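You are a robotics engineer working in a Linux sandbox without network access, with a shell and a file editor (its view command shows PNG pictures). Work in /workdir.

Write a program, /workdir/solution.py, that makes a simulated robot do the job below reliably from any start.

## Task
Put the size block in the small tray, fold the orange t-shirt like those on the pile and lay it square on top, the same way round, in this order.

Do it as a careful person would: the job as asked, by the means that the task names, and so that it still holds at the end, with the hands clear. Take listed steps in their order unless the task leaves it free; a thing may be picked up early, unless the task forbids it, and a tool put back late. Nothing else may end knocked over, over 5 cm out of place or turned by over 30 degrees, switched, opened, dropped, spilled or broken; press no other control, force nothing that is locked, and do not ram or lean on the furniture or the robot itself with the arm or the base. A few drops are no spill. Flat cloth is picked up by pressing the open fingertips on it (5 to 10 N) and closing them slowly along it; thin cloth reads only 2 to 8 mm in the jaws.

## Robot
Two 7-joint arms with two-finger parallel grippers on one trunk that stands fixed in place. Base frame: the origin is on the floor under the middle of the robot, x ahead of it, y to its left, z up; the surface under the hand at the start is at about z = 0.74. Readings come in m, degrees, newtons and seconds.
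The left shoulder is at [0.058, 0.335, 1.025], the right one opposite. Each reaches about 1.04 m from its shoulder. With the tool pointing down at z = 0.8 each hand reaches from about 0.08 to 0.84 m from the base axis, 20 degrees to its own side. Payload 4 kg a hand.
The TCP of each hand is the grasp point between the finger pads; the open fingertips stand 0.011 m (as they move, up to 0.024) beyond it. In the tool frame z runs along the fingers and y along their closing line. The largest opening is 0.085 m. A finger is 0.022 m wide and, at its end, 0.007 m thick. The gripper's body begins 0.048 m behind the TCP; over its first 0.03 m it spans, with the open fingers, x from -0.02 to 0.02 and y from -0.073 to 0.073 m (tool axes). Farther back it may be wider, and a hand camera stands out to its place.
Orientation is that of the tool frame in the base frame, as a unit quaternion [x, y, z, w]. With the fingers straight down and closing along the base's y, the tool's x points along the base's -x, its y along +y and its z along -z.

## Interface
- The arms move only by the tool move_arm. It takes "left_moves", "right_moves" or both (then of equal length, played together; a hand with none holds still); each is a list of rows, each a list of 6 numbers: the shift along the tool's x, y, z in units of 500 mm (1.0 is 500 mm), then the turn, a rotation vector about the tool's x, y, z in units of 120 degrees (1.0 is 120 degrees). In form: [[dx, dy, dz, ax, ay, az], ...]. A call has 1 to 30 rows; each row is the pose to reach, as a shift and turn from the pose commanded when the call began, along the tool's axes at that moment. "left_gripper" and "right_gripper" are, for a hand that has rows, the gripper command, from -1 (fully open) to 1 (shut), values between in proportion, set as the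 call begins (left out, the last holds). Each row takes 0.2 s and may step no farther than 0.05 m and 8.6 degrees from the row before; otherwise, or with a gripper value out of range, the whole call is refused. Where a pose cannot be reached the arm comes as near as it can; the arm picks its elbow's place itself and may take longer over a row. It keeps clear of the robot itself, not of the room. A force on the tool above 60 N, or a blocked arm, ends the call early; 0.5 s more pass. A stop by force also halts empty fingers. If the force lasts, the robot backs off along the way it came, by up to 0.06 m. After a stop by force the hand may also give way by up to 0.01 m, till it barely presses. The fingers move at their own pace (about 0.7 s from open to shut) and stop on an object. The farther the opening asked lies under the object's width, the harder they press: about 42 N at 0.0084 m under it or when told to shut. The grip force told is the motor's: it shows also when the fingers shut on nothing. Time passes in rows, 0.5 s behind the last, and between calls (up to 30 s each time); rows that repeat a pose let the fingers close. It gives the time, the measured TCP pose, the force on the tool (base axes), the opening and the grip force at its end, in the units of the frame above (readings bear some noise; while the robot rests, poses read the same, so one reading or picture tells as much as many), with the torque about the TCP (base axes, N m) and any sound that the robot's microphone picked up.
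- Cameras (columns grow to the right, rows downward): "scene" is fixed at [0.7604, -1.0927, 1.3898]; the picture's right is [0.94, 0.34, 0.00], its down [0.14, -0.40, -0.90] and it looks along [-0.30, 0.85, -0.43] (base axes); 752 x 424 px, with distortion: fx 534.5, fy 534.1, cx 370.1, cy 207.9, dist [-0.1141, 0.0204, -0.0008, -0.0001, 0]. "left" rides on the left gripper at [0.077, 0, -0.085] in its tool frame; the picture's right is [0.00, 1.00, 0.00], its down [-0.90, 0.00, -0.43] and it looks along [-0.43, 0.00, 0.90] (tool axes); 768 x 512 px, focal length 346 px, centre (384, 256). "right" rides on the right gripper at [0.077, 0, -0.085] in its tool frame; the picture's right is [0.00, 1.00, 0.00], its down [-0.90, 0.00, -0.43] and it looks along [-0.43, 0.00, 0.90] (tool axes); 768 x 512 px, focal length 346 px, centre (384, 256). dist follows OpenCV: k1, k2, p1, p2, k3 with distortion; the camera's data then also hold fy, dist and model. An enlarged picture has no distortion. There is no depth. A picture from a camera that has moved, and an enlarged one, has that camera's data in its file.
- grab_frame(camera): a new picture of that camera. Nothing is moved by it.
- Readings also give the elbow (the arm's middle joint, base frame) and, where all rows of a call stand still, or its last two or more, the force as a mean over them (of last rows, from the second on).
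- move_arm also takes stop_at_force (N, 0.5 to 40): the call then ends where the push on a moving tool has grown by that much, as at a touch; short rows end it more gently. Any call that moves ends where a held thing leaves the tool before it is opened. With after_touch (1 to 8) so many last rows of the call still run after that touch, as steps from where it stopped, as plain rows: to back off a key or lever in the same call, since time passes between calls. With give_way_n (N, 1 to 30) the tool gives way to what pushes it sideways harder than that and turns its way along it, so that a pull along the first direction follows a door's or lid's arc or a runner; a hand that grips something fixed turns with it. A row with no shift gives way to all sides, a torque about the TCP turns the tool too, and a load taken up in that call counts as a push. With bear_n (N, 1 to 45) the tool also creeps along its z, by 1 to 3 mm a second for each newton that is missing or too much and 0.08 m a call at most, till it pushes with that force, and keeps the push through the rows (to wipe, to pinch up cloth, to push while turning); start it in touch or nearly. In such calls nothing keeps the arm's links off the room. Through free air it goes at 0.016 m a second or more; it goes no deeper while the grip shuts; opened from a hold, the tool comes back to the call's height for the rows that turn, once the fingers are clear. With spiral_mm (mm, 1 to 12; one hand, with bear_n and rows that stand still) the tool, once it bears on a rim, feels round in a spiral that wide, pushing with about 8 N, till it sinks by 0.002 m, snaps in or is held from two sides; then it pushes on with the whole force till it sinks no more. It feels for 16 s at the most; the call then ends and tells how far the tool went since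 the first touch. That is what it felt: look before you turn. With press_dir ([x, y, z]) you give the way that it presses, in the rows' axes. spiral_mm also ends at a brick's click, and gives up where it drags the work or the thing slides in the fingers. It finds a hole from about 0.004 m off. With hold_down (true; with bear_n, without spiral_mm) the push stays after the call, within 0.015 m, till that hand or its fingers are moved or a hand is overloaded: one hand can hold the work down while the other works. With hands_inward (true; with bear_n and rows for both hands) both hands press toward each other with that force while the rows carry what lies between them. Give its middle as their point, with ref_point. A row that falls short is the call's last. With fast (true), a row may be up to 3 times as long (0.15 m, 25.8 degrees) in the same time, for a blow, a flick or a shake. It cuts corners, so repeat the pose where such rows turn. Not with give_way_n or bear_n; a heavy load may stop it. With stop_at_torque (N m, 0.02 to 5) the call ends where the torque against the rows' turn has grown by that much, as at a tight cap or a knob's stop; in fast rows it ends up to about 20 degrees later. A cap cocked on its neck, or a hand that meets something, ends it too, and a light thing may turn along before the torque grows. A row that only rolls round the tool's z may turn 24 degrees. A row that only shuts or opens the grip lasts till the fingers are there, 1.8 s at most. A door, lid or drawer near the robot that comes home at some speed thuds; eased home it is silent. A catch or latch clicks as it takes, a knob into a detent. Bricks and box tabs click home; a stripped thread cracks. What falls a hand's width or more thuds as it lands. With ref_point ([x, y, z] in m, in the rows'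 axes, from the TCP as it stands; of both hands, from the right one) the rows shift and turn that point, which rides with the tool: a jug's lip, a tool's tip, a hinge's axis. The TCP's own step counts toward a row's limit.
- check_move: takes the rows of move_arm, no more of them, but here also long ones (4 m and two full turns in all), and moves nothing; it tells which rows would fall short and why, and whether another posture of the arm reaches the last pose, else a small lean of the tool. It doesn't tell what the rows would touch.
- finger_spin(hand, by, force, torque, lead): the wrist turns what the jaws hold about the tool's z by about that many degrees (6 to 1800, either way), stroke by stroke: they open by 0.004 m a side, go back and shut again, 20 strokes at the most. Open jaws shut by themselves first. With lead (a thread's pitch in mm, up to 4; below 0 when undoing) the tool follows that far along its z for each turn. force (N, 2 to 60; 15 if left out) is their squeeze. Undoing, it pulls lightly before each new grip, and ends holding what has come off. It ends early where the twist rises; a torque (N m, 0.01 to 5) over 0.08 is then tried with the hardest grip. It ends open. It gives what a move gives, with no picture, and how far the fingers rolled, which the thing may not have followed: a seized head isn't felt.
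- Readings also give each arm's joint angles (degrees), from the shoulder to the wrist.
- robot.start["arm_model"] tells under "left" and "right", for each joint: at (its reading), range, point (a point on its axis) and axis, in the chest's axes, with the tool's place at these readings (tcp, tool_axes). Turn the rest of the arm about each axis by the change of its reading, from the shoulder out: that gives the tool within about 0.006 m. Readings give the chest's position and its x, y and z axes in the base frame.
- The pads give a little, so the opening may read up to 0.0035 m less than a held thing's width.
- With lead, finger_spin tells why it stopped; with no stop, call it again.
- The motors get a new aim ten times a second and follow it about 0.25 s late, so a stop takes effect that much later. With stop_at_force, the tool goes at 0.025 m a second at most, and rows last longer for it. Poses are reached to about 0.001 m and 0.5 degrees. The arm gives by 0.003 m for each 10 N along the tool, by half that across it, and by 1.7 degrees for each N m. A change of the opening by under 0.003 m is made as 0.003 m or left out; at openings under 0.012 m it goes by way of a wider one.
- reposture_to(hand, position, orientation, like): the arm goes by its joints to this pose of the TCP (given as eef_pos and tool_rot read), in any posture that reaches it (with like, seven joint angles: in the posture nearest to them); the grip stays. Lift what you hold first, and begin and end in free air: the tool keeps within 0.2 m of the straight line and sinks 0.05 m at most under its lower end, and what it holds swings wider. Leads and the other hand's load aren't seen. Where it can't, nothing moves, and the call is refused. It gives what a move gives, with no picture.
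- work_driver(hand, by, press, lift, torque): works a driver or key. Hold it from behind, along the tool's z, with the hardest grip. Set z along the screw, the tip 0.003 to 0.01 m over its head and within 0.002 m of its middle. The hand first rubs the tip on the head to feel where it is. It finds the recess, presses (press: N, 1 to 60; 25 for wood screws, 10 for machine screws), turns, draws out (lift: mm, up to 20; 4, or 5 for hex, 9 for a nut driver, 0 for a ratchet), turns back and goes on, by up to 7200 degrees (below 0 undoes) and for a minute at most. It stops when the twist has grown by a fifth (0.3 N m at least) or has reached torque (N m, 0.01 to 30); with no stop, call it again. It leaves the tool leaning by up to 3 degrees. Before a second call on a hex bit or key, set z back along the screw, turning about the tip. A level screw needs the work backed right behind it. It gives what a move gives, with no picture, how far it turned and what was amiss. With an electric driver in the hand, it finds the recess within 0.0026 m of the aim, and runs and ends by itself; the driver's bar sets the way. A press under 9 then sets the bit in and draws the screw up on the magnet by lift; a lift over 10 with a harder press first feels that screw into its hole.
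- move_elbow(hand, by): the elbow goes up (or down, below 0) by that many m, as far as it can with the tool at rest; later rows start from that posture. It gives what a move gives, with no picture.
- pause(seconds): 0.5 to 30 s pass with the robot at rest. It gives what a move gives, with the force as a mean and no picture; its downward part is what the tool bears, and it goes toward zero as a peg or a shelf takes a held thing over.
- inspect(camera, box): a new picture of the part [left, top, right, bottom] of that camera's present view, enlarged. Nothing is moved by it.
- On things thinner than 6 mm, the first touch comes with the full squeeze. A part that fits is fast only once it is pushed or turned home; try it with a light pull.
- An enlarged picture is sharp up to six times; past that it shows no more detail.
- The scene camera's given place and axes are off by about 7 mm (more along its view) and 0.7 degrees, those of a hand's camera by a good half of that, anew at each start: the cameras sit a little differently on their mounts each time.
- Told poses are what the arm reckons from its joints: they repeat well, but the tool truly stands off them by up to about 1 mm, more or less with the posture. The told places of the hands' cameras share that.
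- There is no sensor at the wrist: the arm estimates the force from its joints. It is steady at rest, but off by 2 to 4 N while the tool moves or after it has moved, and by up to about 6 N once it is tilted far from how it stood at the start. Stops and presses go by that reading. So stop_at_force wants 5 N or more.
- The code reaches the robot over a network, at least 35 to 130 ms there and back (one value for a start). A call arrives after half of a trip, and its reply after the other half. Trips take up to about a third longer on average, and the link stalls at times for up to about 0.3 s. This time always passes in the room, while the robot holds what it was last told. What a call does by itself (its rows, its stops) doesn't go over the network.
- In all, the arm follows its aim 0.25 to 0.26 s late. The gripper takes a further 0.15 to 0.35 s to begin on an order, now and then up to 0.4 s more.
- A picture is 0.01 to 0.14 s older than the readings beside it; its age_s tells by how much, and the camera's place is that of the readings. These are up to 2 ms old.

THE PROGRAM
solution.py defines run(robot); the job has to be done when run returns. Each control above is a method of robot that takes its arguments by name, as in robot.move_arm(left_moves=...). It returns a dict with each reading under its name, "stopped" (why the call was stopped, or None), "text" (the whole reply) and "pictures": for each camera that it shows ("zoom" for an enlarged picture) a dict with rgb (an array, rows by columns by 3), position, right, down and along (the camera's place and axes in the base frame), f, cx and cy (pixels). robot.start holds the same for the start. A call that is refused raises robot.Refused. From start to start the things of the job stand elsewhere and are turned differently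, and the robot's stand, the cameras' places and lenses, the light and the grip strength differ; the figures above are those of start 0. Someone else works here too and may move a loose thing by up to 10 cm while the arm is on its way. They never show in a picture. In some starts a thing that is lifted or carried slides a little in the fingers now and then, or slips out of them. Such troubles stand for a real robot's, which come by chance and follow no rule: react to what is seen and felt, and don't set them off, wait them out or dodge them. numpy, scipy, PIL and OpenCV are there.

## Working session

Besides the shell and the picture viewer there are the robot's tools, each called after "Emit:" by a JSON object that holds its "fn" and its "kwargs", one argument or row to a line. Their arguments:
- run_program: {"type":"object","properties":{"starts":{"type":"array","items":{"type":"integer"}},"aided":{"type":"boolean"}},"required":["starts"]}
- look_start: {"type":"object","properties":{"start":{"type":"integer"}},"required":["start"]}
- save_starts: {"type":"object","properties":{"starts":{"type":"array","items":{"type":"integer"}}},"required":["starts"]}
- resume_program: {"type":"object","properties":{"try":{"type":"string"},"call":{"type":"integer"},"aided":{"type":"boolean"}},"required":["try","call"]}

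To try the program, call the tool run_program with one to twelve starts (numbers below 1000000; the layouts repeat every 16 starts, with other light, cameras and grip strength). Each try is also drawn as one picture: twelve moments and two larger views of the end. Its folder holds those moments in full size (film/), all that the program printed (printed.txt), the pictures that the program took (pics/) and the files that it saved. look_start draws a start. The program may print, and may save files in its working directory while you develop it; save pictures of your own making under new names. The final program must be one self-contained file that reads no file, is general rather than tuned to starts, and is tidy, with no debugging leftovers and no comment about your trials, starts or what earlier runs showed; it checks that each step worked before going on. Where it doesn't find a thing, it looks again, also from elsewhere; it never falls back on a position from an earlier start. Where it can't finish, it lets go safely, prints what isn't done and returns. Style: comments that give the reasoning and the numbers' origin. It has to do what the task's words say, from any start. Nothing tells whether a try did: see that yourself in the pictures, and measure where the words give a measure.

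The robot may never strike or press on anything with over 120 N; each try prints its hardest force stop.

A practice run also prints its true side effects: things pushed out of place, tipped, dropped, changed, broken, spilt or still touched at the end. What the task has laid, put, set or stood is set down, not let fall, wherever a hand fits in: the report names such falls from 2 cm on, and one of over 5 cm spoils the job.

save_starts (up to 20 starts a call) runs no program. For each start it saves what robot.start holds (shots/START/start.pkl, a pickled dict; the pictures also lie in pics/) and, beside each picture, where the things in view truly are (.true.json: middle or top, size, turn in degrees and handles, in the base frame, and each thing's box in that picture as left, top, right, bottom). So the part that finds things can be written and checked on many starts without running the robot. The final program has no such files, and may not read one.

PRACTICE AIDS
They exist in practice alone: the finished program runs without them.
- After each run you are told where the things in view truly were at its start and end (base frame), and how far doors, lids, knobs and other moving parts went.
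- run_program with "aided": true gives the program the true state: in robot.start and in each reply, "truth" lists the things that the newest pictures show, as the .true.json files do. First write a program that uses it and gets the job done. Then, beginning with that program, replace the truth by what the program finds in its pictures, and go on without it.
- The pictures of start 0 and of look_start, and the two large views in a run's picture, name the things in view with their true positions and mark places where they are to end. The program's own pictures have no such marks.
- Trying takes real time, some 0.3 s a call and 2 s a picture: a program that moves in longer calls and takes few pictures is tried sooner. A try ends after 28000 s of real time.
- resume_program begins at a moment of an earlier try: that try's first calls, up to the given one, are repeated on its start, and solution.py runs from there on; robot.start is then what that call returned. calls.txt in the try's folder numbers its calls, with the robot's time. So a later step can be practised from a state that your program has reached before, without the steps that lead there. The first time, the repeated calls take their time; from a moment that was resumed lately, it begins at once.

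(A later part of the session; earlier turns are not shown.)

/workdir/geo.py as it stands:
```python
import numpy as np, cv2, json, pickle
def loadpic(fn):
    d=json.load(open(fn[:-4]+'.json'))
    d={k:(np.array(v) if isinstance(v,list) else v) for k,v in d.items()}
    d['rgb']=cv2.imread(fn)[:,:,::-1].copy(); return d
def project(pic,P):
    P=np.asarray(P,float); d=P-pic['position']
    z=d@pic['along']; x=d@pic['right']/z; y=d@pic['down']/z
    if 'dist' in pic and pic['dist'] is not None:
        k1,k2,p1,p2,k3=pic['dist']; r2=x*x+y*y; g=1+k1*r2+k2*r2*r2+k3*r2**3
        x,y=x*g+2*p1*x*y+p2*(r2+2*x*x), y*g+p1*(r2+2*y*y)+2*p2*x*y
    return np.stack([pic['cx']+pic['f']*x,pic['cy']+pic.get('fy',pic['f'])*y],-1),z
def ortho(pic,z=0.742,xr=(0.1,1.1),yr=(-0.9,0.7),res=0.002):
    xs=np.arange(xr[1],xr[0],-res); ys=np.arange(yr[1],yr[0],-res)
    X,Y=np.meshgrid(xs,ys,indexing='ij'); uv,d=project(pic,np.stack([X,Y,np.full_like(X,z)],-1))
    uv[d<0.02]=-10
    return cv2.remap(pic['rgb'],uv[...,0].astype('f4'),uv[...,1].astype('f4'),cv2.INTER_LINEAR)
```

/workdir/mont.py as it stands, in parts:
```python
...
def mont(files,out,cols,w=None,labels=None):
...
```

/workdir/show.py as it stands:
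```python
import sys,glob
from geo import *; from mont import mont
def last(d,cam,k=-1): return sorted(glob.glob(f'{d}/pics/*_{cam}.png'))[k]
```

Emit:
{"fn": "run_program", "kwargs": {
  "starts": [0,1,2,3,4,5,6,7,9,12,14],
  "aided": true
}}

```text
start 0: the program ran to its end; ended at 16 s after 19 calls; force stops 0; side effects: none; picture: runs/006_start0/film.png
truly, at the start (base frame, m): size block middle [0.549, -0.363, 0.811], turned -60.0 degrees; tee dish top [0.448, 0.259, 0.744], turned -38.0 degrees; orange t-shirt middle [0.632, -0.028, 0.773], its own corners (two of the hem, then the upper outer ends) [[0.619, -0.078, 0.775], [0.604, -0.059, 0.741], [0.629, 0.012, 0.741], [0.687, -0.135, 0.751]], the middle of its top edge [0.695, -0.018, 0.742], 17% lying open; folded orange t-shirt middle [0.571, -0.35, 0.792], turned -68.0 degrees; folded orange t-shirt middle [0.578, -0.356, 0.771], turned -67.0 degrees; folded orange t-shirt middle [0.581, -0.347, 0.75], turned -70.0 degrees; small tray middle [0.448, 0.259, 0.748], turned -38.0 degrees
truly, at the end (base frame, m): size block middle [0.549, -0.363, 0.811], turned -60.0 degrees; tee dish top [0.448, 0.259, 0.744], turned -38.0 degrees; orange t-shirt middle [0.632, -0.028, 0.773], its own corners (two of the hem, then the upper outer ends) [[0.619, -0.078, 0.775], [0.604, -0.059, 0.741], [0.629, 0.012, 0.741], [0.687, -0.135, 0.751]], the middle of its top edge [0.695, -0.018, 0.742], 17% lying open; small tray middle [0.448, 0.259, 0.748], turned -38.0 degrees; folded orange t-shirt middle [0.571, -0.35, 0.792], turned -68.0 degrees; folded orange t-shirt middle [0.578, -0.356, 0.771], turned -67.0 degrees; folded orange t-shirt middle [0.581, -0.347, 0.75], turned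 -70.0 degrees

start 1: the program ran to its end; ended at 18 s after 19 calls; force stops 0; side effects: none; picture: runs/006_start1/film.png
truly, at the start (base frame, m): size block middle [0.522, -0.317, 0.811], turned -107.0 degrees; tee dish top [0.512, 0.411, 0.744], turned 18.0 degrees; orange t-shirt middle [0.617, 0.048, 0.773], its own corners (two of the hem, then the upper outer ends) [[0.606, -0.002, 0.775], [0.59, 0.017, 0.741], [0.611, 0.088, 0.741], [0.677, -0.056, 0.751]], the middle of its top edge [0.679, 0.062, 0.742], 17% lying open; folded orange t-shirt middle [0.547, -0.325, 0.792], turned -115.0 degrees; folded orange t-shirt middle [0.546, -0.331, 0.771], turned -114.0 degrees; folded orange t-shirt middle [0.554, -0.325, 0.75], turned -117.0 degrees; small tray middle [0.512, 0.411, 0.748], turned 18.0 degrees
truly, at the end (base frame, m): size block middle [0.522, -0.317, 0.811], turned -107.0 degrees; tee dish top [0.512, 0.411, 0.744], turned 18.0 degrees; orange t-shirt middle [0.617, 0.048, 0.773], its own corners (two of the hem, then the upper outer ends) [[0.606, -0.002, 0.775], [0.59, 0.017, 0.741], [0.611, 0.088, 0.741], [0.677, -0.056, 0.751]], the middle of its top edge [0.679, 0.062, 0.742], 17% lying open; folded orange t-shirt middle [0.547, -0.325, 0.792], turned -115.0 degrees; folded orange t-shirt middle [0.546, -0.331, 0.771], turned -114.0 degrees; folded orange t-shirt middle [0.554, -0.325, 0.75], turned -117.0 degrees; small tray middle [0.512, 0.411, 0.748], turned 18.0 degrees

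start 2: the program ran to its end; ended at 18 s after 19 calls; force stops 0; side effects: none; picture: runs/006_start2/film.png
truly, at the start (base frame, m): size block middle [0.434, -0.326, 0.811], turned -96.0 degrees; tee dish top [0.333, 0.297, 0.744], turned 6.0 degrees; orange t-shirt middle [0.477, 0.123, 0.773], its own corners (two of the hem, then the upper outer ends) [[0.442, 0.085, 0.775], [0.438, 0.109, 0.741], [0.493, 0.16, 0.741], [0.476, 0.003, 0.751]], the middle of its top edge [0.537, 0.103, 0.742], 18% lying open; small tray middle [0.333, 0.297, 0.748], turned 6.0 degrees; folded orange t-shirt middle [0.46, -0.329, 0.792], turned -104.0 degrees; folded orange t-shirt middle [0.46, -0.344, 0.771], turned -103.0 degrees; folded orange t-shirt middle [0.467, -0.337, 0.75], turned -105.0 degrees
truly, at the end (base frame, m): size block middle [0.434, -0.326, 0.811], turned -96.0 degrees; tee dish top [0.333, 0.297, 0.744], turned 6.0 degrees; orange t-shirt middle [0.477, 0.123, 0.773], its own corners (two of the hem, then the upper outer ends) [[0.442, 0.085, 0.775], [0.438, 0.109, 0.741], [0.493, 0.16, 0.741], [0.476, 0.003, 0.751]], the middle of its top edge [0.537, 0.103, 0.742], 18% lying open; folded orange t-shirt middle [0.46, -0.329, 0.792], turned -104.0 degrees; folded orange t-shirt middle [0.46, -0.344, 0.771], turned -103.0 degrees; folded orange t-shirt middle [0.467, -0.337, 0.75], turned -105.0 degrees; small tray middle [0.333, 0.297, 0.748], turned 6.0 degrees

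start 3: the program ran to its end; ended at 13 s after 19 calls; force stops 0; side effects: none; picture: runs/006_start3/film.png
truly, at the start (base frame, m): size block middle [0.498, -0.567, 0.811], turned -58.0 degrees; tee dish top [0.442, 0.114, 0.744], turned -14.0 degrees; orange t-shirt middle [0.489, -0.071, 0.773], its own corners (two of the hem, then the upper outer ends) [[0.465, -0.117, 0.775], [0.454, -0.095, 0.741], [0.494, -0.031, 0.741], [0.52, -0.187, 0.751]], the middle of its top edge [0.552, -0.074, 0.742], 17% lying open; small tray middle [0.442, 0.114, 0.748], turned -14.0 degrees; folded orange t-shirt middle [0.52, -0.554, 0.792], turned -66.0 degrees; folded orange t-shirt middle [0.526, -0.559, 0.771], turned -65.0 degrees; folded orange t-shirt middle [0.529, -0.551, 0.75], turned -67.0 degrees
truly, at the end (base frame, m): size block middle [0.498, -0.567, 0.811], turned -58.0 degrees; tee dish top [0.442, 0.114, 0.744], turned -14.0 degrees; orange t-shirt middle [0.489, -0.071, 0.773], its own corners (two of the hem, then the upper outer ends) [[0.465, -0.117, 0.775], [0.454, -0.095, 0.741], [0.494, -0.031, 0.741], [0.52, -0.187, 0.751]], the middle of its top edge [0.552, -0.074, 0.742], 17% lying open; small tray middle [0.442, 0.114, 0.748], turned -14.0 degrees; folded orange t-shirt middle [0.52, -0.554, 0.792], turned -66.0 degrees; folded orange t-shirt middle [0.526, -0.559, 0.771], turned -65.0 degrees; folded orange t-shirt middle [0.529, -0.551, 0.75], turned -67.0 degrees

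start 4: the program ran to its end; ended at 19 s after 18 calls; force stops 0; side effects: none; picture: runs/006_start4/film.png
truly, at the start (base frame, m): size block middle [0.534, -0.341, 0.811], turned -69.0 degrees; tee dish top [0.57, 0.349, 0.744], turned 17.0 degrees; orange t-shirt middle [0.488, 0.038, 0.773], its own corners (two of the hem, then the upper outer ends) [[0.464, -0.008, 0.775], [0.453, 0.015, 0.741], [0.493, 0.078, 0.741], [0.518, -0.079, 0.751]], the middle of its top edge [0.551, 0.034, 0.742], 17% lying open; small tray middle [0.57, 0.349, 0.748], turned 17.0 degrees; folded orange t-shirt middle [0.558, -0.332, 0.792], turned -77.0 degrees; folded orange t-shirt middle [0.564, -0.332, 0.771], turned -76.0 degrees; folded orange t-shirt middle [0.569, -0.325, 0.75], turned -79.0 degrees
truly, at the end (base frame, m): size block middle [0.534, -0.341, 0.811], turned -69.0 degrees; tee dish top [0.57, 0.349, 0.744], turned 17.0 degrees; orange t-shirt middle [0.488, 0.038, 0.773], its own corners (two of the hem, then the upper outer ends) [[0.464, -0.008, 0.775], [0.453, 0.015, 0.741], [0.493, 0.078, 0.741], [0.518, -0.079, 0.751]], the middle of its top edge [0.551, 0.034, 0.742], 17% lying open; folded orange t-shirt middle [0.558, -0.332, 0.792], turned -77.0 degrees; folded orange t-shirt middle [0.564, -0.332, 0.771], turned -76.0 degrees; folded orange t-shirt middle [0.569, -0.325, 0.75], turned -79.0 degrees; small tray middle [0.57, 0.349, 0.748], turned 17.0 degrees

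start 5: the program ran to its end; ended at 23 s after 18 calls; force stops 0; side effects: none; picture: runs/006_start5/film.png
truly, at the start (base frame, m): size block middle [0.57, -0.514, 0.811], turned -88.0 degrees; tee dish top [0.678, 0.17, 0.744], turned -1.0 degrees; orange t-shirt middle [0.669, -0.149, 0.773], its own corners (two of the hem, then the upper outer ends) [[0.631, -0.183, 0.775], [0.629, -0.158, 0.741], [0.689, -0.113, 0.741], [0.656, -0.268, 0.751]], the middle of its top edge [0.727, -0.174, 0.742], 17% lying open; folded orange t-shirt middle [0.596, -0.514, 0.792], turned -96.0 degrees; folded orange t-shirt middle [0.598, -0.525, 0.771], turned -95.0 degrees; folded orange t-shirt middle [0.604, -0.521, 0.75], turned -98.0 degrees; small tray middle [0.678, 0.17, 0.748], turned -1.0 degrees
truly, at the end (base frame, m): size block middle [0.57, -0.514, 0.811], turned -88.0 degrees; tee dish top [0.678, 0.17, 0.744], turned -1.0 degrees; orange t-shirt middle [0.669, -0.149, 0.773], its own corners (two of the hem, then the upper outer ends) [[0.631, -0.183, 0.775], [0.629, -0.158, 0.741], [0.689, -0.113, 0.741], [0.656, -0.268, 0.751]], the middle of its top edge [0.727, -0.174, 0.742], 17% lying open; small tray middle [0.678, 0.17, 0.748], turned -1.0 degrees; folded orange t-shirt middle [0.596, -0.514, 0.792], turned -96.0 degrees; folded orange t-shirt middle [0.598, -0.525, 0.771], turned -95.0 degrees; folded orange t-shirt middle [0.604, -0.521, 0.75], turned -98.0 degrees

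start 6: the program ran to its end; ended at 35 s after 24 calls; force stops 0; side effects: none; picture: runs/006_start6/film.png
truly, at the start (base frame, m): size block middle [0.57, -0.316, 0.811], turned -66.0 degrees; tee dish top [0.505, 0.349, 0.744], turned 20.0 degrees; orange t-shirt middle [0.481, -0.01, 0.773], its own corners (two of the hem, then the upper outer ends) [[0.447, -0.049, 0.775], [0.442, -0.025, 0.741], [0.495, 0.028, 0.741], [0.483, -0.13, 0.751]], the middle of its top edge [0.541, -0.028, 0.742], 18% lying open; folded orange t-shirt middle [0.594, -0.306, 0.792], turned -74.0 degrees; small tray middle [0.505, 0.349, 0.748], turned 20.0 degrees; folded orange t-shirt middle [0.6, -0.307, 0.771], turned -73.0 degrees; folded orange t-shirt middle [0.604, -0.299, 0.75], turned -76.0 degrees
truly, at the end (base frame, m): size block middle [0.57, -0.316, 0.811], turned -66.0 degrees; tee dish top [0.505, 0.349, 0.744], turned 20.0 degrees; orange t-shirt middle [0.481, -0.01, 0.773], its own corners (two of the hem, then the upper outer ends) [[0.447, -0.049, 0.775], [0.442, -0.025, 0.741], [0.495, 0.028, 0.741], [0.483, -0.13, 0.751]], the middle of its top edge [0.541, -0.028, 0.742], 18% lying open; folded orange t-shirt middle [0.594, -0.306, 0.792], turned -74.0 degrees; folded orange t-shirt middle [0.6, -0.307, 0.771], turned -73.0 degrees; folded orange t-shirt middle [0.604, -0.299, 0.75], turned -76.0 degrees; small tray middle [0.505, 0.349, 0.748], turned 20.0 degrees

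start 7: the program ran to its end; ended at 21 s after 18 calls; force stops 0; side effects: none; picture: runs/006_start7/film.png
truly, at the start (base frame, m): size block middle [0.661, -0.444, 0.811], turned -85.0 degrees; tee dish top [0.5, 0.166, 0.744], turned 16.0 degrees; orange t-shirt middle [0.592, -0.001, 0.773], its own corners (two of the hem, then the upper outer ends) [[0.567, -0.046, 0.775], [0.557, -0.023, 0.741], [0.598, 0.039, 0.741], [0.62, -0.118, 0.751]], the middle of its top edge [0.655, -0.005, 0.742], 18% lying open; small tray middle [0.5, 0.166, 0.748], turned 16.0 degrees
truly, at the end (base frame, m): size block middle [0.661, -0.444, 0.811], turned -85.0 degrees; tee dish top [0.5, 0.166, 0.744], turned 16.0 degrees; orange t-shirt middle [0.592, -0.001, 0.773], its own corners (two of the hem, then the upper outer ends) [[0.567, -0.046, 0.775], [0.557, -0.023, 0.741], [0.598, 0.039, 0.741], [0.62, -0.118, 0.751]], the middle of its top edge [0.655, -0.005, 0.742], 18% lying open; small tray middle [0.5, 0.166, 0.748], turned 16.0 degrees

start 9: the program ran to its end; ended at 31 s after 24 calls; force stops 0; side effects: none; picture: runs/006_start9/film.png
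truly, at the start (base frame, m): size block middle [0.515, -0.54, 0.811], turned -72.0 degrees; tee dish top [0.365, 0.067, 0.744], turned 23.0 degrees; orange t-shirt middle [0.426, -0.18, 0.773], its own corners (two of the hem, then the upper outer ends) [[0.41, -0.229, 0.775], [0.396, -0.208, 0.741], [0.425, -0.139, 0.741], [0.474, -0.29, 0.751]], the middle of its top edge [0.489, -0.173, 0.742], 17% lying open; folded orange t-shirt middle [0.54, -0.532, 0.792], turned -80.0 degrees; small tray middle [0.365, 0.067, 0.748], turned 23.0 degrees; folded orange t-shirt middle [0.547, -0.533, 0.771], turned -79.0 degrees; folded orange t-shirt middle [0.551, -0.526, 0.75], turned -81.0 degrees
truly, at the end (base frame, m): size block middle [0.515, -0.54, 0.811], turned -72.0 degrees; tee dish top [0.365, 0.067, 0.744], turned 23.0 degrees; orange t-shirt middle [0.426, -0.18, 0.773], its own corners (two of the hem, then the upper outer ends) [[0.41, -0.229, 0.775], [0.396, -0.208, 0.741], [0.425, -0.139, 0.741], [0.474, -0.29, 0.751]], the middle of its top edge [0.489, -0.173, 0.742], 17% lying open; small tray middle [0.365, 0.067, 0.748], turned 23.0 degrees; folded orange t-shirt middle [0.54, -0.532, 0.792], turned -80.0 degrees; folded orange t-shirt middle [0.547, -0.533, 0.771], turned -79.0 degrees; folded orange t-shirt middle [0.551, -0.526, 0.75], turned -81.0 degrees

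start 12: the program ran to its end; ended at 25 s after 18 calls; force stops 0; side effects: none; picture: runs/006_start12/film.png
truly, at the start (base frame, m): size block middle [0.591, -0.412, 0.811], turned -106.0 degrees; tee dish top [0.607, 0.243, 0.744], turned 5.0 degrees; orange t-shirt middle [0.711, -0.076, 0.773], its own corners (two of the hem, then the upper outer ends) [[0.67, -0.107, 0.775], [0.67, -0.082, 0.741], [0.733, -0.042, 0.741], [0.689, -0.194, 0.751]], the middle of its top edge [0.767, -0.106, 0.742], 17% lying open; folded orange t-shirt middle [0.615, -0.42, 0.792], turned -114.0 degrees; folded orange t-shirt middle [0.615, -0.426, 0.771], turned -113.0 degrees; folded orange t-shirt middle [0.622, -0.421, 0.75], turned -116.0 degrees; small tray middle [0.607, 0.243, 0.748], turned 5.0 degrees
truly, at the end (base frame, m): size block middle [0.591, -0.412, 0.811], turned -106.0 degrees; tee dish top [0.607, 0.243, 0.744], turned 5.0 degrees; orange t-shirt middle [0.711, -0.076, 0.773], its own corners (two of the hem, then the upper outer ends) [[0.67, -0.107, 0.775], [0.67, -0.082, 0.741], [0.733, -0.042, 0.741], [0.689, -0.194, 0.751]], the middle of its top edge [0.767, -0.106, 0.742], 17% lying open; small tray middle [0.607, 0.243, 0.748], turned 5.0 degrees; folded orange t-shirt middle [0.615, -0.42, 0.792], turned -114.0 degrees; folded orange t-shirt middle [0.615, -0.426, 0.771], turned -113.0 degrees; folded orange t-shirt middle [0.622, -0.421, 0.75], turned -116.0 degrees

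start 14: the program ran to its end; ended at 10 s after 12 calls; force stops 0; side effects: none; picture: runs/006_start14/film.png
truly, at the start (base frame, m): size block middle [0.687, -0.393, 0.811], turned -67.0 degrees; tee dish top [0.591, 0.211, 0.744], turned 7.0 degrees; orange t-shirt middle [0.666, -0.119, 0.773], its own corners (two of the hem, then the upper outer ends) [[0.632, -0.158, 0.775], [0.627, -0.133, 0.741], [0.681, -0.081, 0.741], [0.667, -0.239, 0.751]], the middle of its top edge [0.726, -0.137, 0.742], 18% lying open; small tray middle [0.591, 0.211, 0.748], turned 7.0 degrees
truly, at the end (base frame, m): size block middle [0.687, -0.393, 0.811], turned -67.0 degrees; tee dish top [0.591, 0.211, 0.744], turned 7.0 degrees; orange t-shirt middle [0.666, -0.119, 0.773], its own corners (two of the hem, then the upper outer ends) [[0.632, -0.158, 0.775], [0.627, -0.133, 0.741], [0.681, -0.081, 0.741], [0.667, -0.239, 0.751]], the middle of its top edge [0.726, -0.137, 0.742], 18% lying open; small tray middle [0.591, 0.211, 0.748], turned 7.0 degrees
```

```bash
cd /workdir; for s in 0 1 2 3; do echo == $s; grep -A1 -E '^(close|a )' runs/006_start$s/log.txt | grep -v '^--' | grep -v '^clock' | sed -E 's/\], \[[-0-9., ]*\]/]/g' | cut -c1-200; done; for s in 5 7 12; do echo == $s; grep -E '^(far|short|back|s[0-9])|left_joint|left_elbow|\{' runs/006_start$s/log.txt | tail -12| sed -E 's/\], \[[-0-9., ]*\]/]/g' | cut -c1-420; done; grep -vE '^(left|right|chest|clock)' runs/006_start7/log.txt | tail -5 | cut -c1-300;  for s in 6 9; do grep -E '^(touch|   shut)' runs/006_start$s/log.txt | sed -E "s/stop .*\('l'/('l'/" | cut -c1-110; done
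```

```text
== 0
a clock 11.3 wall 22 stop None ('l', [0.5508, 0.1997, 0.9497], 0.0) ('r', [0.55, -0.1999, 0.9493], 0.0)
close 0.22 clock 12.3 wall 24 stop None ('l', [0.5497, 0.1107, 0.9496], 0.0) ('r', [0.5495, -0.1103, 0.9505], 0.0)
close 0.18 clock 13.1 wall 25 stop None ('l', [0.5494, 0.0898, 0.9504], 0.0) ('r', [0.5506, -0.0907, 0.9499], 0.0)
close 0.14 clock 13.9 wall 26 stop None ('l', [0.5502, 0.07, 0.9501], 0.0) ('r', [0.549, -0.0691, 0.9492], 0.0)
close 0.1 clock 14.7 wall 28 stop None ('l', [0.553, 0.0631, 0.9495], 0.0) ('r', [0.552, -0.0577, 0.9501], 0.0)
close 0.06 clock 15.4 wall 29 stop stopped in row 1 (left hand): the arm was blocked (hand on the other arm); the commanded pose is now the measured one ('l', [0.5531, 0.0629, 0.9499], 0.0) ('r', [0.5
== 1
a clock 13.1 wall 21 stop None ('l', [0.5504, 0.2009, 0.9493], 0.0) ('r', [0.5495, -0.1998, 0.9501], 0.0)
close 0.22 clock 14.2 wall 23 stop None ('l', [0.5503, 0.1099, 0.9511], 0.0) ('r', [0.5508, -0.1096, 0.9497], 0.0)
close 0.18 clock 15.1 wall 24 stop None ('l', [0.5501, 0.0889, 0.9498], 0.0) ('r', [0.5497, -0.09, 0.9508], 0.0)
close 0.14 clock 15.9 wall 25 stop None ('l', [0.5499, 0.071, 0.9499], 0.0) ('r', [0.5499, -0.0702, 0.9494], 0.0)
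close 0.1 clock 16.8 wall 26 stop None ('l', [0.5499, 0.0498, 0.9506], 0.0) ('r', [0.5501, -0.0498, 0.9508], 0.0)
close 0.06 clock 17.6 wall 27 stop None ('l', [0.5531, 0.0381, 0.9499], 0.0) ('r', [0.5538, -0.0396, 0.95], 0.0)
== 2
a clock 13.1 wall 24 stop None ('l', [0.5501, 0.1997, 0.9501], 0.0) ('r', [0.5494, -0.2007, 0.9504], 0.0)
close 0.22 clock 14.3 wall 26 stop None ('l', [0.5505, 0.1096, 0.9504], 0.0) ('r', [0.55, -0.1097, 0.9495], 0.0)
close 0.18 clock 15.1 wall 27 stop None ('l', [0.5496, 0.0905, 0.9499], 0.0) ('r', [0.5502, -0.0902, 0.9501], 0.0)
close 0.14 clock 15.8 wall 28 stop None ('l', [0.5499, 0.0693, 0.9502], 0.0) ('r', [0.5503, -0.0705, 0.9495], 0.0)
close 0.1 clock 16.6 wall 29 stop None ('l', [0.5528, 0.061, 0.9473], 0.0) ('r', [0.5517, -0.0601, 0.9486], 0.0)
close 0.06 clock 17.4 wall 31 stop None ('l', [0.554, 0.0626, 0.9473], 0.0) ('r', [0.5526, -0.0566, 0.9482], 0.0)
== 3
a clock 8.9 wall 20 stop None ('l', [0.431, 0.1766, 1.0719], 0.0) ('r', [0.4319, -0.3447, 1.1289], 0.0)
close 0.22 clock 9.9 wall 21 stop None ('l', [0.442, 0.1711, 1.061], 0.0) ('r', [0.4322, -0.3444, 1.1277], 0.0)
close 0.18 clock 10.6 wall 23 stop None ('l', [0.4518, 0.1627, 1.0502], 0.0) ('r', [0.4327, -0.3436, 1.1263], 0.0)
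close 0.14 clock 11.4 wall 24 stop None ('l', [0.461, 0.1546, 1.042], 0.0) ('r', [0.4316, -0.3431, 1.1254], 0.0)
close 0.1 clock 12.1 wall 25 stop None ('l', [0.4686, 0.1448, 1.0328], 0.0) ('r', [0.4322, -0.3422, 1.1246], 0.0)
close 0.06 clock 12.9 wall 27 stop None ('l', [0.4761, 0.1344, 1.0254], 0.0) ('r', [0.4325, -0.3411, 1.123], 0.0)
== 5
left_elbow: [0.1401, 0.2809, 1.4351]
s4 clock 7.1 wall 14 stop None ('l', [0.4738, 0.1925, 1.1262], 0.0848) ('r', [0.4377, -0.3328, 1.0978], 0.0852)
far clock 17.1 wall 25 stop None ('l', [0.7113, -0.4302, 0.8634], 0.0) ('r', [0.4375, -0.3359, 1.0971], 0.0852)
left_joint angles: [42.4, 87.7, -52.4, 21.7, 87.4, 17.1, -36.6]
left_elbow: [0.3759, 0.0529, 1.0471]
{'stopped': None, 'text': 'left hand would fall short: row 1, 2 (row 1: joint 4 at its end (1 is at the shoulder); short by 0.034 m and 0.0 degrees; no clear posture reaches the last pose from here)', 'left hand would fall short': 'row 1, 2 (row 1: joint 4 at its end (1 is at the shoulder); short by 0.034 m and 0.0 degrees; no clear posture reaches the last pose from here)', 'truth': [{'name': 'size block', 'centre':
short clock 18.9 wall 29 stop None ('l', [0.7206, -0.4417, 0.866], 0.0) ('r', [0.4375, -0.3358, 1.0971], 0.0852)
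left_joint angles: [48.5, 92.7, -67.7, 3.5, 74.1, 20.5, -6.6]
left_elbow: [0.346, 0.0209, 1.011]
back clock 23.3 wall 34 stop None ('l', [0.6009, 0.0002, 0.9818], 0.0) ('r', [0.4375, -0.3358, 1.0972], 0.0852)
left_joint angles: [-8.4, 41.1, -62.6, 109.6, 109.3, 36.1, -92.2]
left_elbow: [0.3281, 0.3778, 1.3451]
== 7
left_elbow: [0.1249, 0.3189, 1.44]
s4 clock 10.1 wall 18 stop None ('l', [0.4524, 0.2084, 1.1118], 0.0848) ('r', [0.3817, -0.3682, 1.131], 0.0853)
far clock 15.3 wall 25 stop None ('l', [0.7898, -0.3508, 0.8621], 0.0) ('r', [0.3815, -0.3713, 1.1296], 0.0853)
left_joint angles: [44.6, 81.9, 9.4, 25.0, -26.2, 8.8, 17.3]
left_elbow: [0.3611, 0.0409, 1.083]
{'stopped': None, 'text': 'left hand would fall short: row 1, 2 (row 1: joint 4 at its end (1 is at the shoulder); short by 0.032 m and 0.0 degrees; no clear posture reaches the last pose from here)', 'left hand would fall short': 'row 1, 2 (row 1: joint 4 at its end (1 is at the shoulder); short by 0.032 m and 0.0 degrees; no clear posture reaches the last pose from here)', 'truth': [{'name': 'size block', 'centre':
short clock 16.8 wall 29 stop None ('l', [0.8035, -0.3624, 0.8663], 0.0) ('r', [0.3815, -0.3712, 1.1297], 0.0853)
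left_joint angles: [43.2, 90.8, 21.4, 2.8, -24.1, 21.2, 2.8]
left_elbow: [0.37, 0.0461, 1.0161]
back clock 20.5 wall 33 stop None ('l', [0.598, -0.0006, 0.9804], 0.0) ('r', [0.3815, -0.3712, 1.1297], 0.0853)
left_joint angles: [31.3, 25.0, -1.6, 111.6, -21.9, -7.3, 20.6]
left_elbow: [0.2139, 0.2429, 1.4061]
== 12
left_elbow: [0.238, 0.414, 1.3969]
s4 clock 10.4 wall 17 stop None ('l', [0.555, 0.2436, 0.9789], 0.0852) ('r', [0.5592, -0.3126, 0.9475], 0.0848)
far clock 18.0 wall 27 stop None ('l', [0.7611, -0.3787, 0.8618], 0.0) ('r', [0.4491, -0.5994, 1.0495], 0.0848)
left_joint angles: [39.1, 84.6, -36.1, 24.8, 73.8, 13.0, -39.7]
left_elbow: [0.3891, 0.071, 1.068]
{'stopped': None, 'text': 'left hand would fall short: row 1, 2 (row 1: joint 4 at its end (1 is at the shoulder); short by 0.031 m and 0.0 degrees; no clear posture reaches the last pose from here)', 'left hand would fall short': 'row 1, 2 (row 1: joint 4 at its end (1 is at the shoulder); short by 0.031 m and 0.0 degrees; no clear posture reaches the last pose from here)', 'truth': [{'name': 'size block', 'centre':
short clock 20.2 wall 31 stop None ('l', [0.7734, -0.3925, 0.8663], 0.0) ('r', [0.4491, -0.5994, 1.0495], 0.0848)
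left_joint angles: [44.9, 92.6, -57.4, 2.0, 60.2, 21.1, -3.3]
left_elbow: [0.364, 0.0389, 1.011]
back clock 24.7 wall 36 stop None ('l', [0.5993, 0.0004, 0.9802], 0.0) ('r', [0.4492, -0.5995, 1.0494], 0.0848)
left_joint angles: [54.5, 26.8, 30.9, 112.3, 57.5, -13.5, -65.0]
left_elbow: [0.177, 0.1769, 1.399]
s4 clock 10.1 wall 18 stop None ('l', [0.4524, 0.2084, 1.1118], [0.4, -0.5, 1.3], 0.0848) ('r', [0.3817, -0.3682, 1.131], [0.2, -0.4, 0.7], 0.0853)
far clock 15.3 wall 25 stop None ('l', [0.7898, -0.3508, 0.8621], [0.0, 2.4, 1.9], 0.0) ('r', [0.3815, -0.3713, 1.1296], [-0.1, -0.6, 0.7], 0.0853)
{'stopped': None, 'text': 'left hand would fall short: row 1, 2 (row 1: joint 4 at its end (1 is at the shoulder); short by 0.032 m and 0.0 degrees; no clear posture reaches the last pose from here)', 'left hand would fall short': 'row 1, 2 (row 1: joint 4 at its end (1 is at the shoulder); short by
short clock 16.8 wall 29 stop None ('l', [0.8035, -0.3624, 0.8663], [0.1, 2.1, 1.6], 0.0) ('r', [0.3815, -0.3712, 1.1297], [-0.1, -0.5, 0.8], 0.0853)
back clock 20.5 wall 33 stop None ('l', [0.598, -0.0006, 0.9804], [0.8, 1.6, 1.2], 0.0) ('r', [0.3815, -0.3712, 1.1297], [0.4, -0.8, 0.7], 0.0853)
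touch 0.085 0 clock 15.0 wall 22 ('l', [0.7005, 0.1999, 0.751], [-3.4, -0.1, 0.0], 0.0853) ('r', [0.5392, -0.2
   shut clock 17.6 wall 25 ('l', [0.7036, 0.2002, 0.7643], [-1.0, -0.3, 1.1], 0.0223) ('r', [0.5392, -0.2163, 
touch 0.04 0 clock 21.6 wall 29 ('l', [0.7002, 0.2, 0.7625], [-0.7, -0.8, 1.0], 0.04) ('r', [0.5392, -0.2163, 
   shut clock 23.0 wall 31 ('l', [0.7003, 0.2004, 0.7638], [-1.5, -0.9, 4.3], 0.0) ('r', [0.5391, -0.2163, 0.9
touch 0.04 20 clock 27.2 wall 35 ('l', [0.6996, 0.1993, 0.7647], [-0.5, -1.1, 0.7], 0.04) ('r', [0.5392, -0.21
   shut clock 29.0 wall 37 ('l', [0.7006, 0.1993, 0.7662], [-2.6, -1.6, 6.9], 0.0) ('r', [0.539, -0.2163, 0.94
touch 0.04 40 clock 33.6 wall 42 ('l', [0.7005, 0.2007, 0.7643], [-1.6, -2.0, -0.3], 0.04) ('r', [0.5392, -0.2
   shut clock 35.0 wall 43 ('l', [0.7003, 0.2003, 0.7654], [-3.6, -2.6, 2.9], 0.0) ('r', [0.5391, -0.2163, 0.9
touch 0.085 0 clock 12.4 wall 23 ('l', [0.6196, 0.1999, 0.7511], [0.6, 0.8, 1.6], 0.0851) ('r', [0.4308, -0.35
   shut clock 14.8 wall 26 ('l', [0.6222, 0.2009, 0.764], [1.1, -0.1, -0.1], 0.0) ('r', [0.4308, -0.3509, 1.11
touch 0.04 0 clock 18.7 wall 30 ('l', [0.6201, 0.2002, 0.7625], [0.3, 0.0, 1.4], 0.04) ('r', [0.4308, -0.3509,
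   shut clock 20.0 wall 32 ('l', [0.6213, 0.2006, 0.7639], [0.3, 1.0, 6.8], 0.0) ('r', [0.4307, -0.3509, 1.110
touch 0.04 20 clock 23.9 wall 36 ('l', [0.6193, 0.1999, 0.765], [0.4, 1.6, 1.3], 0.04) ('r', [0.4308, -0.3509,
   shut clock 25.7 wall 39 ('l', [0.6197, 0.1999, 0.7663], [-2.6, 1.6, 7.3], 0.0) ('r', [0.4306, -0.3508, 1.11
touch 0.04 40 clock 29.8 wall 43 ('l', [0.6204, 0.2003, 0.7643], [0.7, 1.2, 0.0], 0.04) ('r', [0.4308, -0.3508
   shut clock 31.1 wall 46 ('l', [0.6203, 0.1998, 0.7654], [-1.2, 0.5, 3.5], 0.0) ('r', [0.4307, -0.3508, 1.11
```

```bash
cd /workdir; python3 -c "
from show import *
fs=[]
for s in (3,7,9,14):
    d=f'runs/006_start{s}'; a=sorted(glob.glob(d+'/pics/*.png'))[3:]; fs+=[a[0],a[3],a[4],a[5]]
mont(fs,'v/a.jpg',4,500)
"
```

```text
(no output)
```

View /workdir/v/a.jpg

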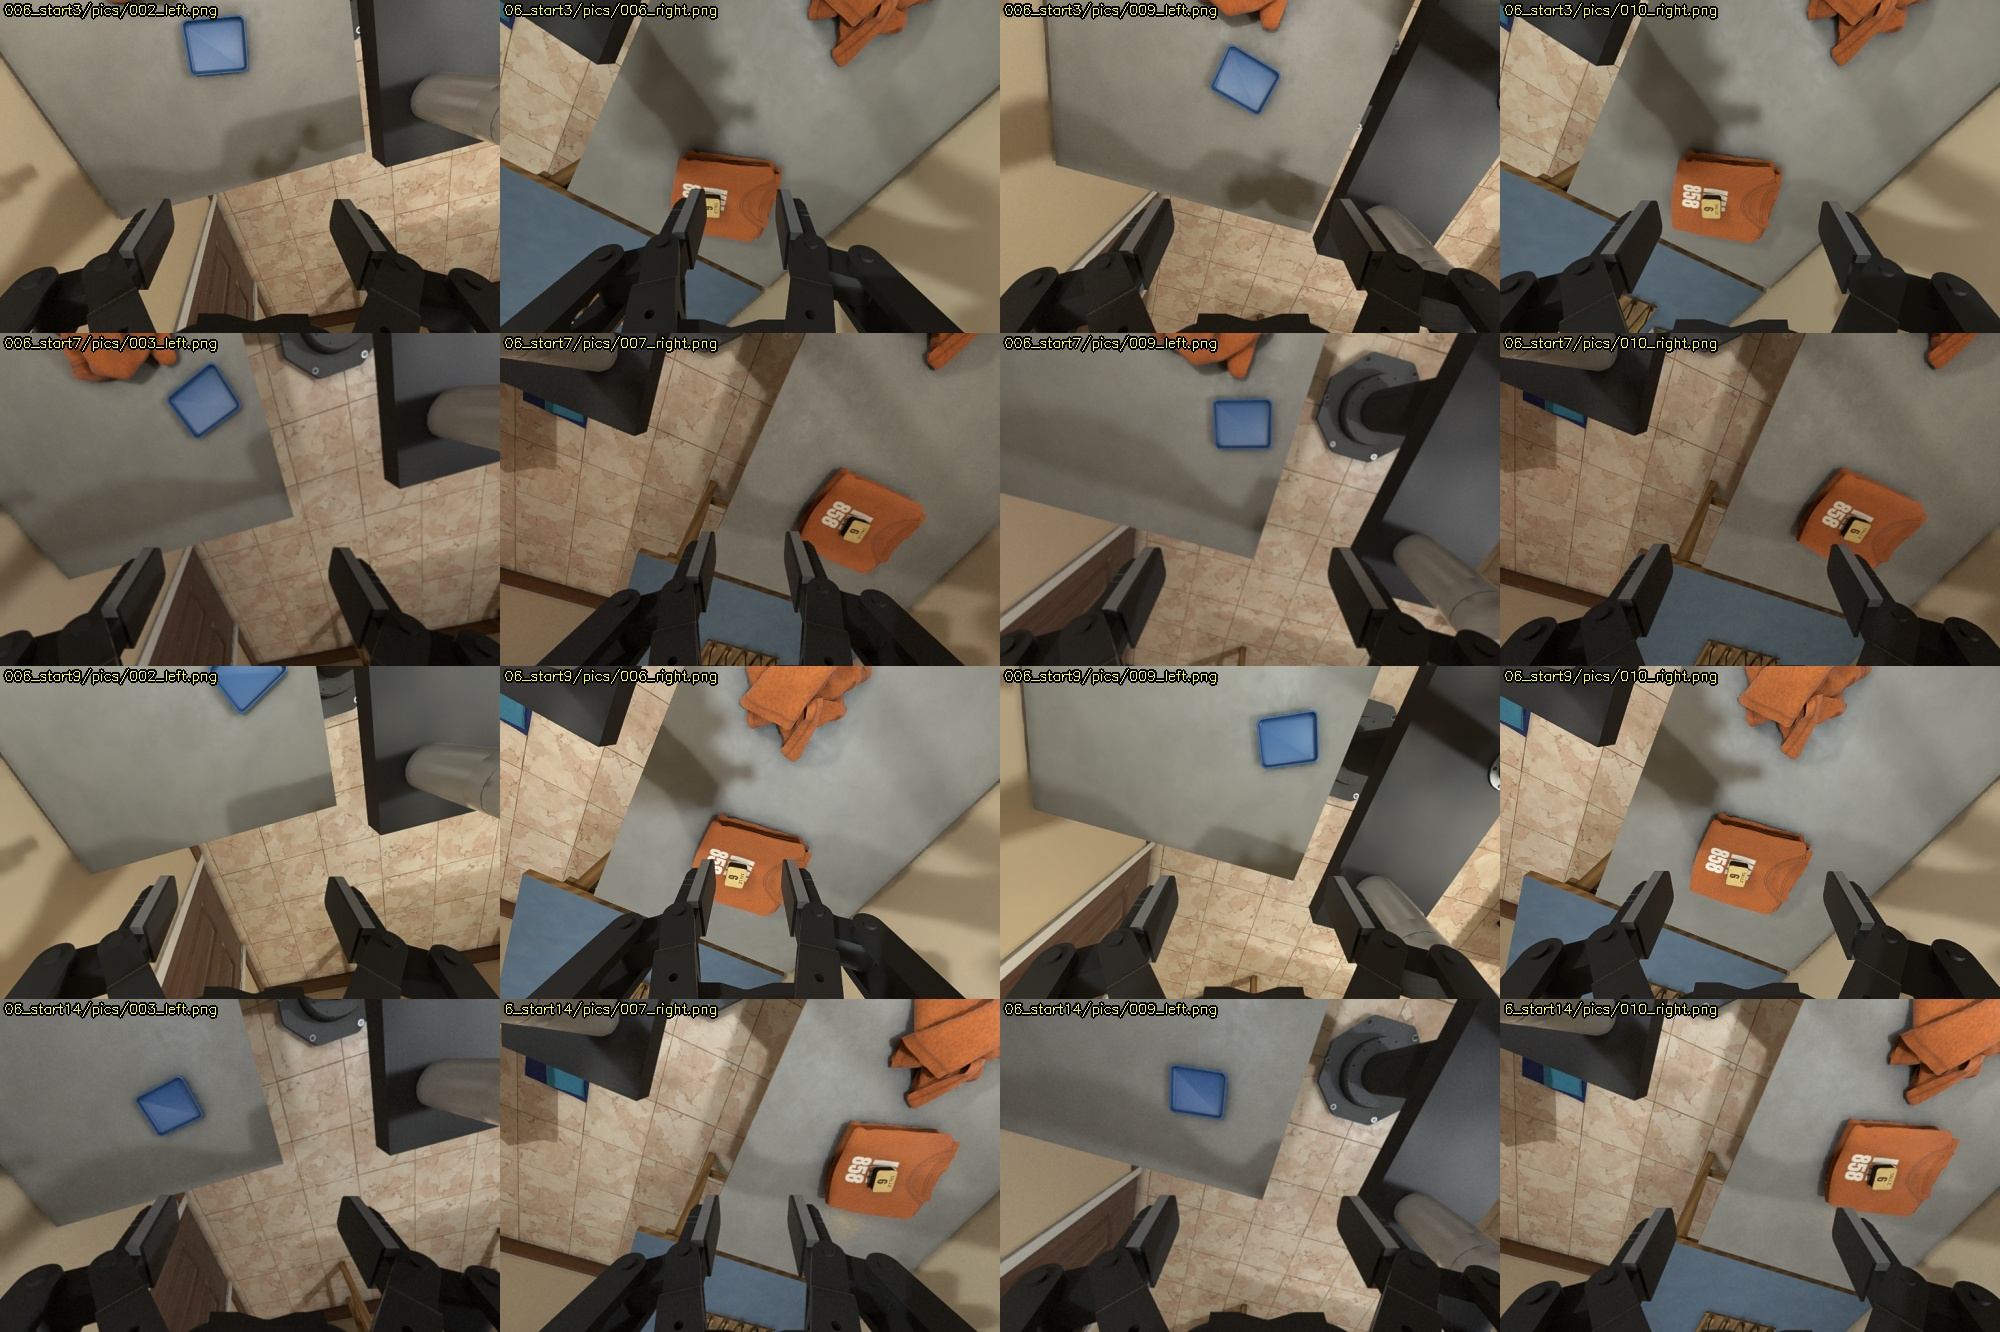

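```bash
cd /workdir; for s in 3 9 14 12 0; do echo == $s; grep -E '^s[0-3]|joint angles' runs/006_start$s/log.txt | head -9 | sed -E 's/\], \[[-0-9., ]*\]/]/g' | cut -c1-140; done; grep -vhE '^(left_|right_|chest|clock|s[0-9]|close|a |touch|   shut|far|short|back|\{)' runs/006_start*/log.txt | sed -E 's/[-0-9.]+/N/g' | sort | uniq -c
```

```text
== 3
s1 clock 2.5 wall 3 stop None ('l', [0.4108, 0.2233, 1.1217], 0.0851) ('r', [0.4331, -0.3413, 1.1336], 0.0851)
left_joint angles: [26.6, 7.0, 11.7, 85.1, -1.6, 88.1, 93.1]
right_joint angles: [48.3, 48.2, 121.4, 83.3, -45.9, 117.4, -175.2]
s2 clock 4.9 wall 9 stop None ('l', [0.3918, 0.1801, 1.1394], 0.0399) ('r', [0.433, -0.3413, 1.1337], 0.0403)
left_joint angles: [31.6, 3.9, 9.5, 85.4, -2.1, 87.2, 68.1]
right_joint angles: [48.3, 48.2, 121.5, 83.3, -45.9, 117.5, -175.6]
s3 clock 6.4 wall 13 stop None ('l', [0.3918, 0.1683, 1.1128], 0.0851) ('r', [0.4324, -0.3435, 1.1323], 0.0851)
left_joint angles: [32.9, 3.1, 8.9, 91.4, -1.9, 79.8, 51.4]
right_joint angles: [48.0, 48.1, 121.4, 83.7, -46.0, 117.3, -175.5]
== 9
s1 clock 2.1 wall 3 stop None ('l', [0.4107, 0.2313, 1.1252], 0.0851) ('r', [0.4321, -0.3467, 1.1134], 0.0851)
left_joint angles: [8.5, 7.0, -7.8, 84.5, 0.5, 88.4, 91.4]
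right_joint angles: [46.7, 51.7, 123.2, 86.9, -47.7, 117.4, -175.3]
s2 clock 3.8 wall 8 stop None ('l', [0.4014, 0.1838, 1.1407], 0.0403) ('r', [0.4318, -0.3475, 1.1131], 0.04)
left_joint angles: [22.9, 5.3, 1.4, 83.7, -1.7, 87.7, 68.8]
right_joint angles: [46.6, 51.6, 123.3, 87.1, -47.8, 117.4, -175.5]
s3 clock 5.3 wall 12 stop None ('l', [0.3867, 0.1642, 1.1142], 0.0851) ('r', [0.4312, -0.3487, 1.1125], 0.0851)
left_joint angles: [25.7, 2.6, 0.0, 91.7, -1.2, 79.5, 49.7]
right_joint angles: [46.7, 51.7, 123.7, 87.6, -47.9, 117.1, -175.8]
== 14
s1 clock 5.6 wall 5 stop None ('l', [0.4264, 0.2412, 1.1305], 0.0851) ('r', [0.3801, -0.3658, 1.1338], 0.0851)
left_joint angles: [9.6, 8.7, -4.8, 81.4, 0.9, 89.9, 93.5]
right_joint angles: [48.6, 48.2, 129.2, 90.9, -40.7, 117.4, -175.1]
s2 clock 7.2 wall 9 stop None ('l', [0.4379, 0.2169, 1.1461], 0.0403) ('r', [0.38, -0.3659, 1.1333], 0.0395)
left_joint angles: [21.3, 8.3, 7.6, 79.2, -3.0, 89.2, 76.3]
right_joint angles: [48.6, 48.3, 129.4, 91.0, -40.8, 117.5, -175.4]
s3 clock 8.8 wall 13 stop None ('l', [0.4543, 0.2155, 1.1179], 0.0851) ('r', [0.3806, -0.367, 1.1319], 0.0851)
left_joint angles: [28.7, 8.8, 17.6, 84.2, -5.4, 81.9, 64.3]
right_joint angles: [48.6, 48.5, 129.7, 91.5, -41.1, 117.1, -175.5]
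== 12
s1 clock 3.8 wall 4 stop None ('l', [0.3766, 0.2197, 1.2735], 0.0852) ('r', [0.3764, -0.2806, 1.2742], 0.0852)
left_joint angles: [-27.1, -9.1, -40.4, 73.4, -1.2, 94.0, -14.4]
right_joint angles: [-57.2, -15.5, -42.9, 75.1, -15.0, 96.2, 9.0]
s2 clock 6.5 wall 8 stop None ('l', [0.5065, 0.1004, 1.223], 0.0399) ('r', [0.5073, -0.1981, 1.2236], 0.0399)
left_joint angles: [3.2, 21.4, -52.9, 58.5, 32.5, 93.9, -45.9]
right_joint angles: [-24.5, 17.1, -66.9, 66.9, 27.9, 89.1, -35.3]
s3 clock 8.8 wall 13 stop None ('l', [0.555, 0.244, 0.9788], 0.0852) ('r', [0.5584, -0.4125, 1.0787], 0.0848)
left_joint angles: [-22.9, 28.5, -51.3, 95.8, 34.1, 55.2, -39.4]
right_joint angles: [-52.0, 28.7, -66.4, 82.0, 30.1, 71.4, -14.0]
== 0
s1 clock 3.5 wall 4 stop None ('l', [0.377, 0.2193, 1.2734], 0.0851) ('r', [0.3763, -0.2805, 1.2737], 0.0851)
left_joint angles: [-57.0, -16.0, -53.2, 73.1, -13.7, 95.9, -1.5]
right_joint angles: [-53.8, -14.9, -41.2, 75.5, -14.0, 95.6, 7.9]
s2 clock 5.7 wall 8 stop None ('l', [0.4508, 0.1333, 1.2243], 0.04) ('r', [0.4515, -0.1665, 1.2232], 0.0403)
left_joint angles: [-90.6, -20.8, -90.0, 69.8, -19.6, 89.0, -6.3]
right_joint angles: [-29.0, 13.0, -76.5, 72.4, 26.7, 89.7, -42.1]
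s3 clock 7.7 wall 13 stop None ('l', [0.395, 0.2593, 0.9785], 0.0851) ('r', [0.5163, -0.3642, 1.0783], 0.0848)
left_joint angles: [-87.7, -11.7, -88.8, 120.8, -15.6, 45.4, 7.1]
right_joint angles: [-54.5, 21.4, -69.0, 90.4, 24.4, 67.7, -17.1]
      1 
      2 l
      3 le
      6 lef
      1 left
      3 left hand out of reach, approached as far as the arm can: row N (row N: joint N at its end (N is at the shoulder); short by N m and N degrees)
     49 left joints allow a turn about the tool's z of: [N, N]
      1 r
      3 righ
      1 right
     16 right hand out of reach, approached as far as the arm can: row N (row N: joint N, N at its end (N is at the shoulder); short by N m and N degrees)
     37 right joints allow a turn about the tool's z of: [N, N]
```

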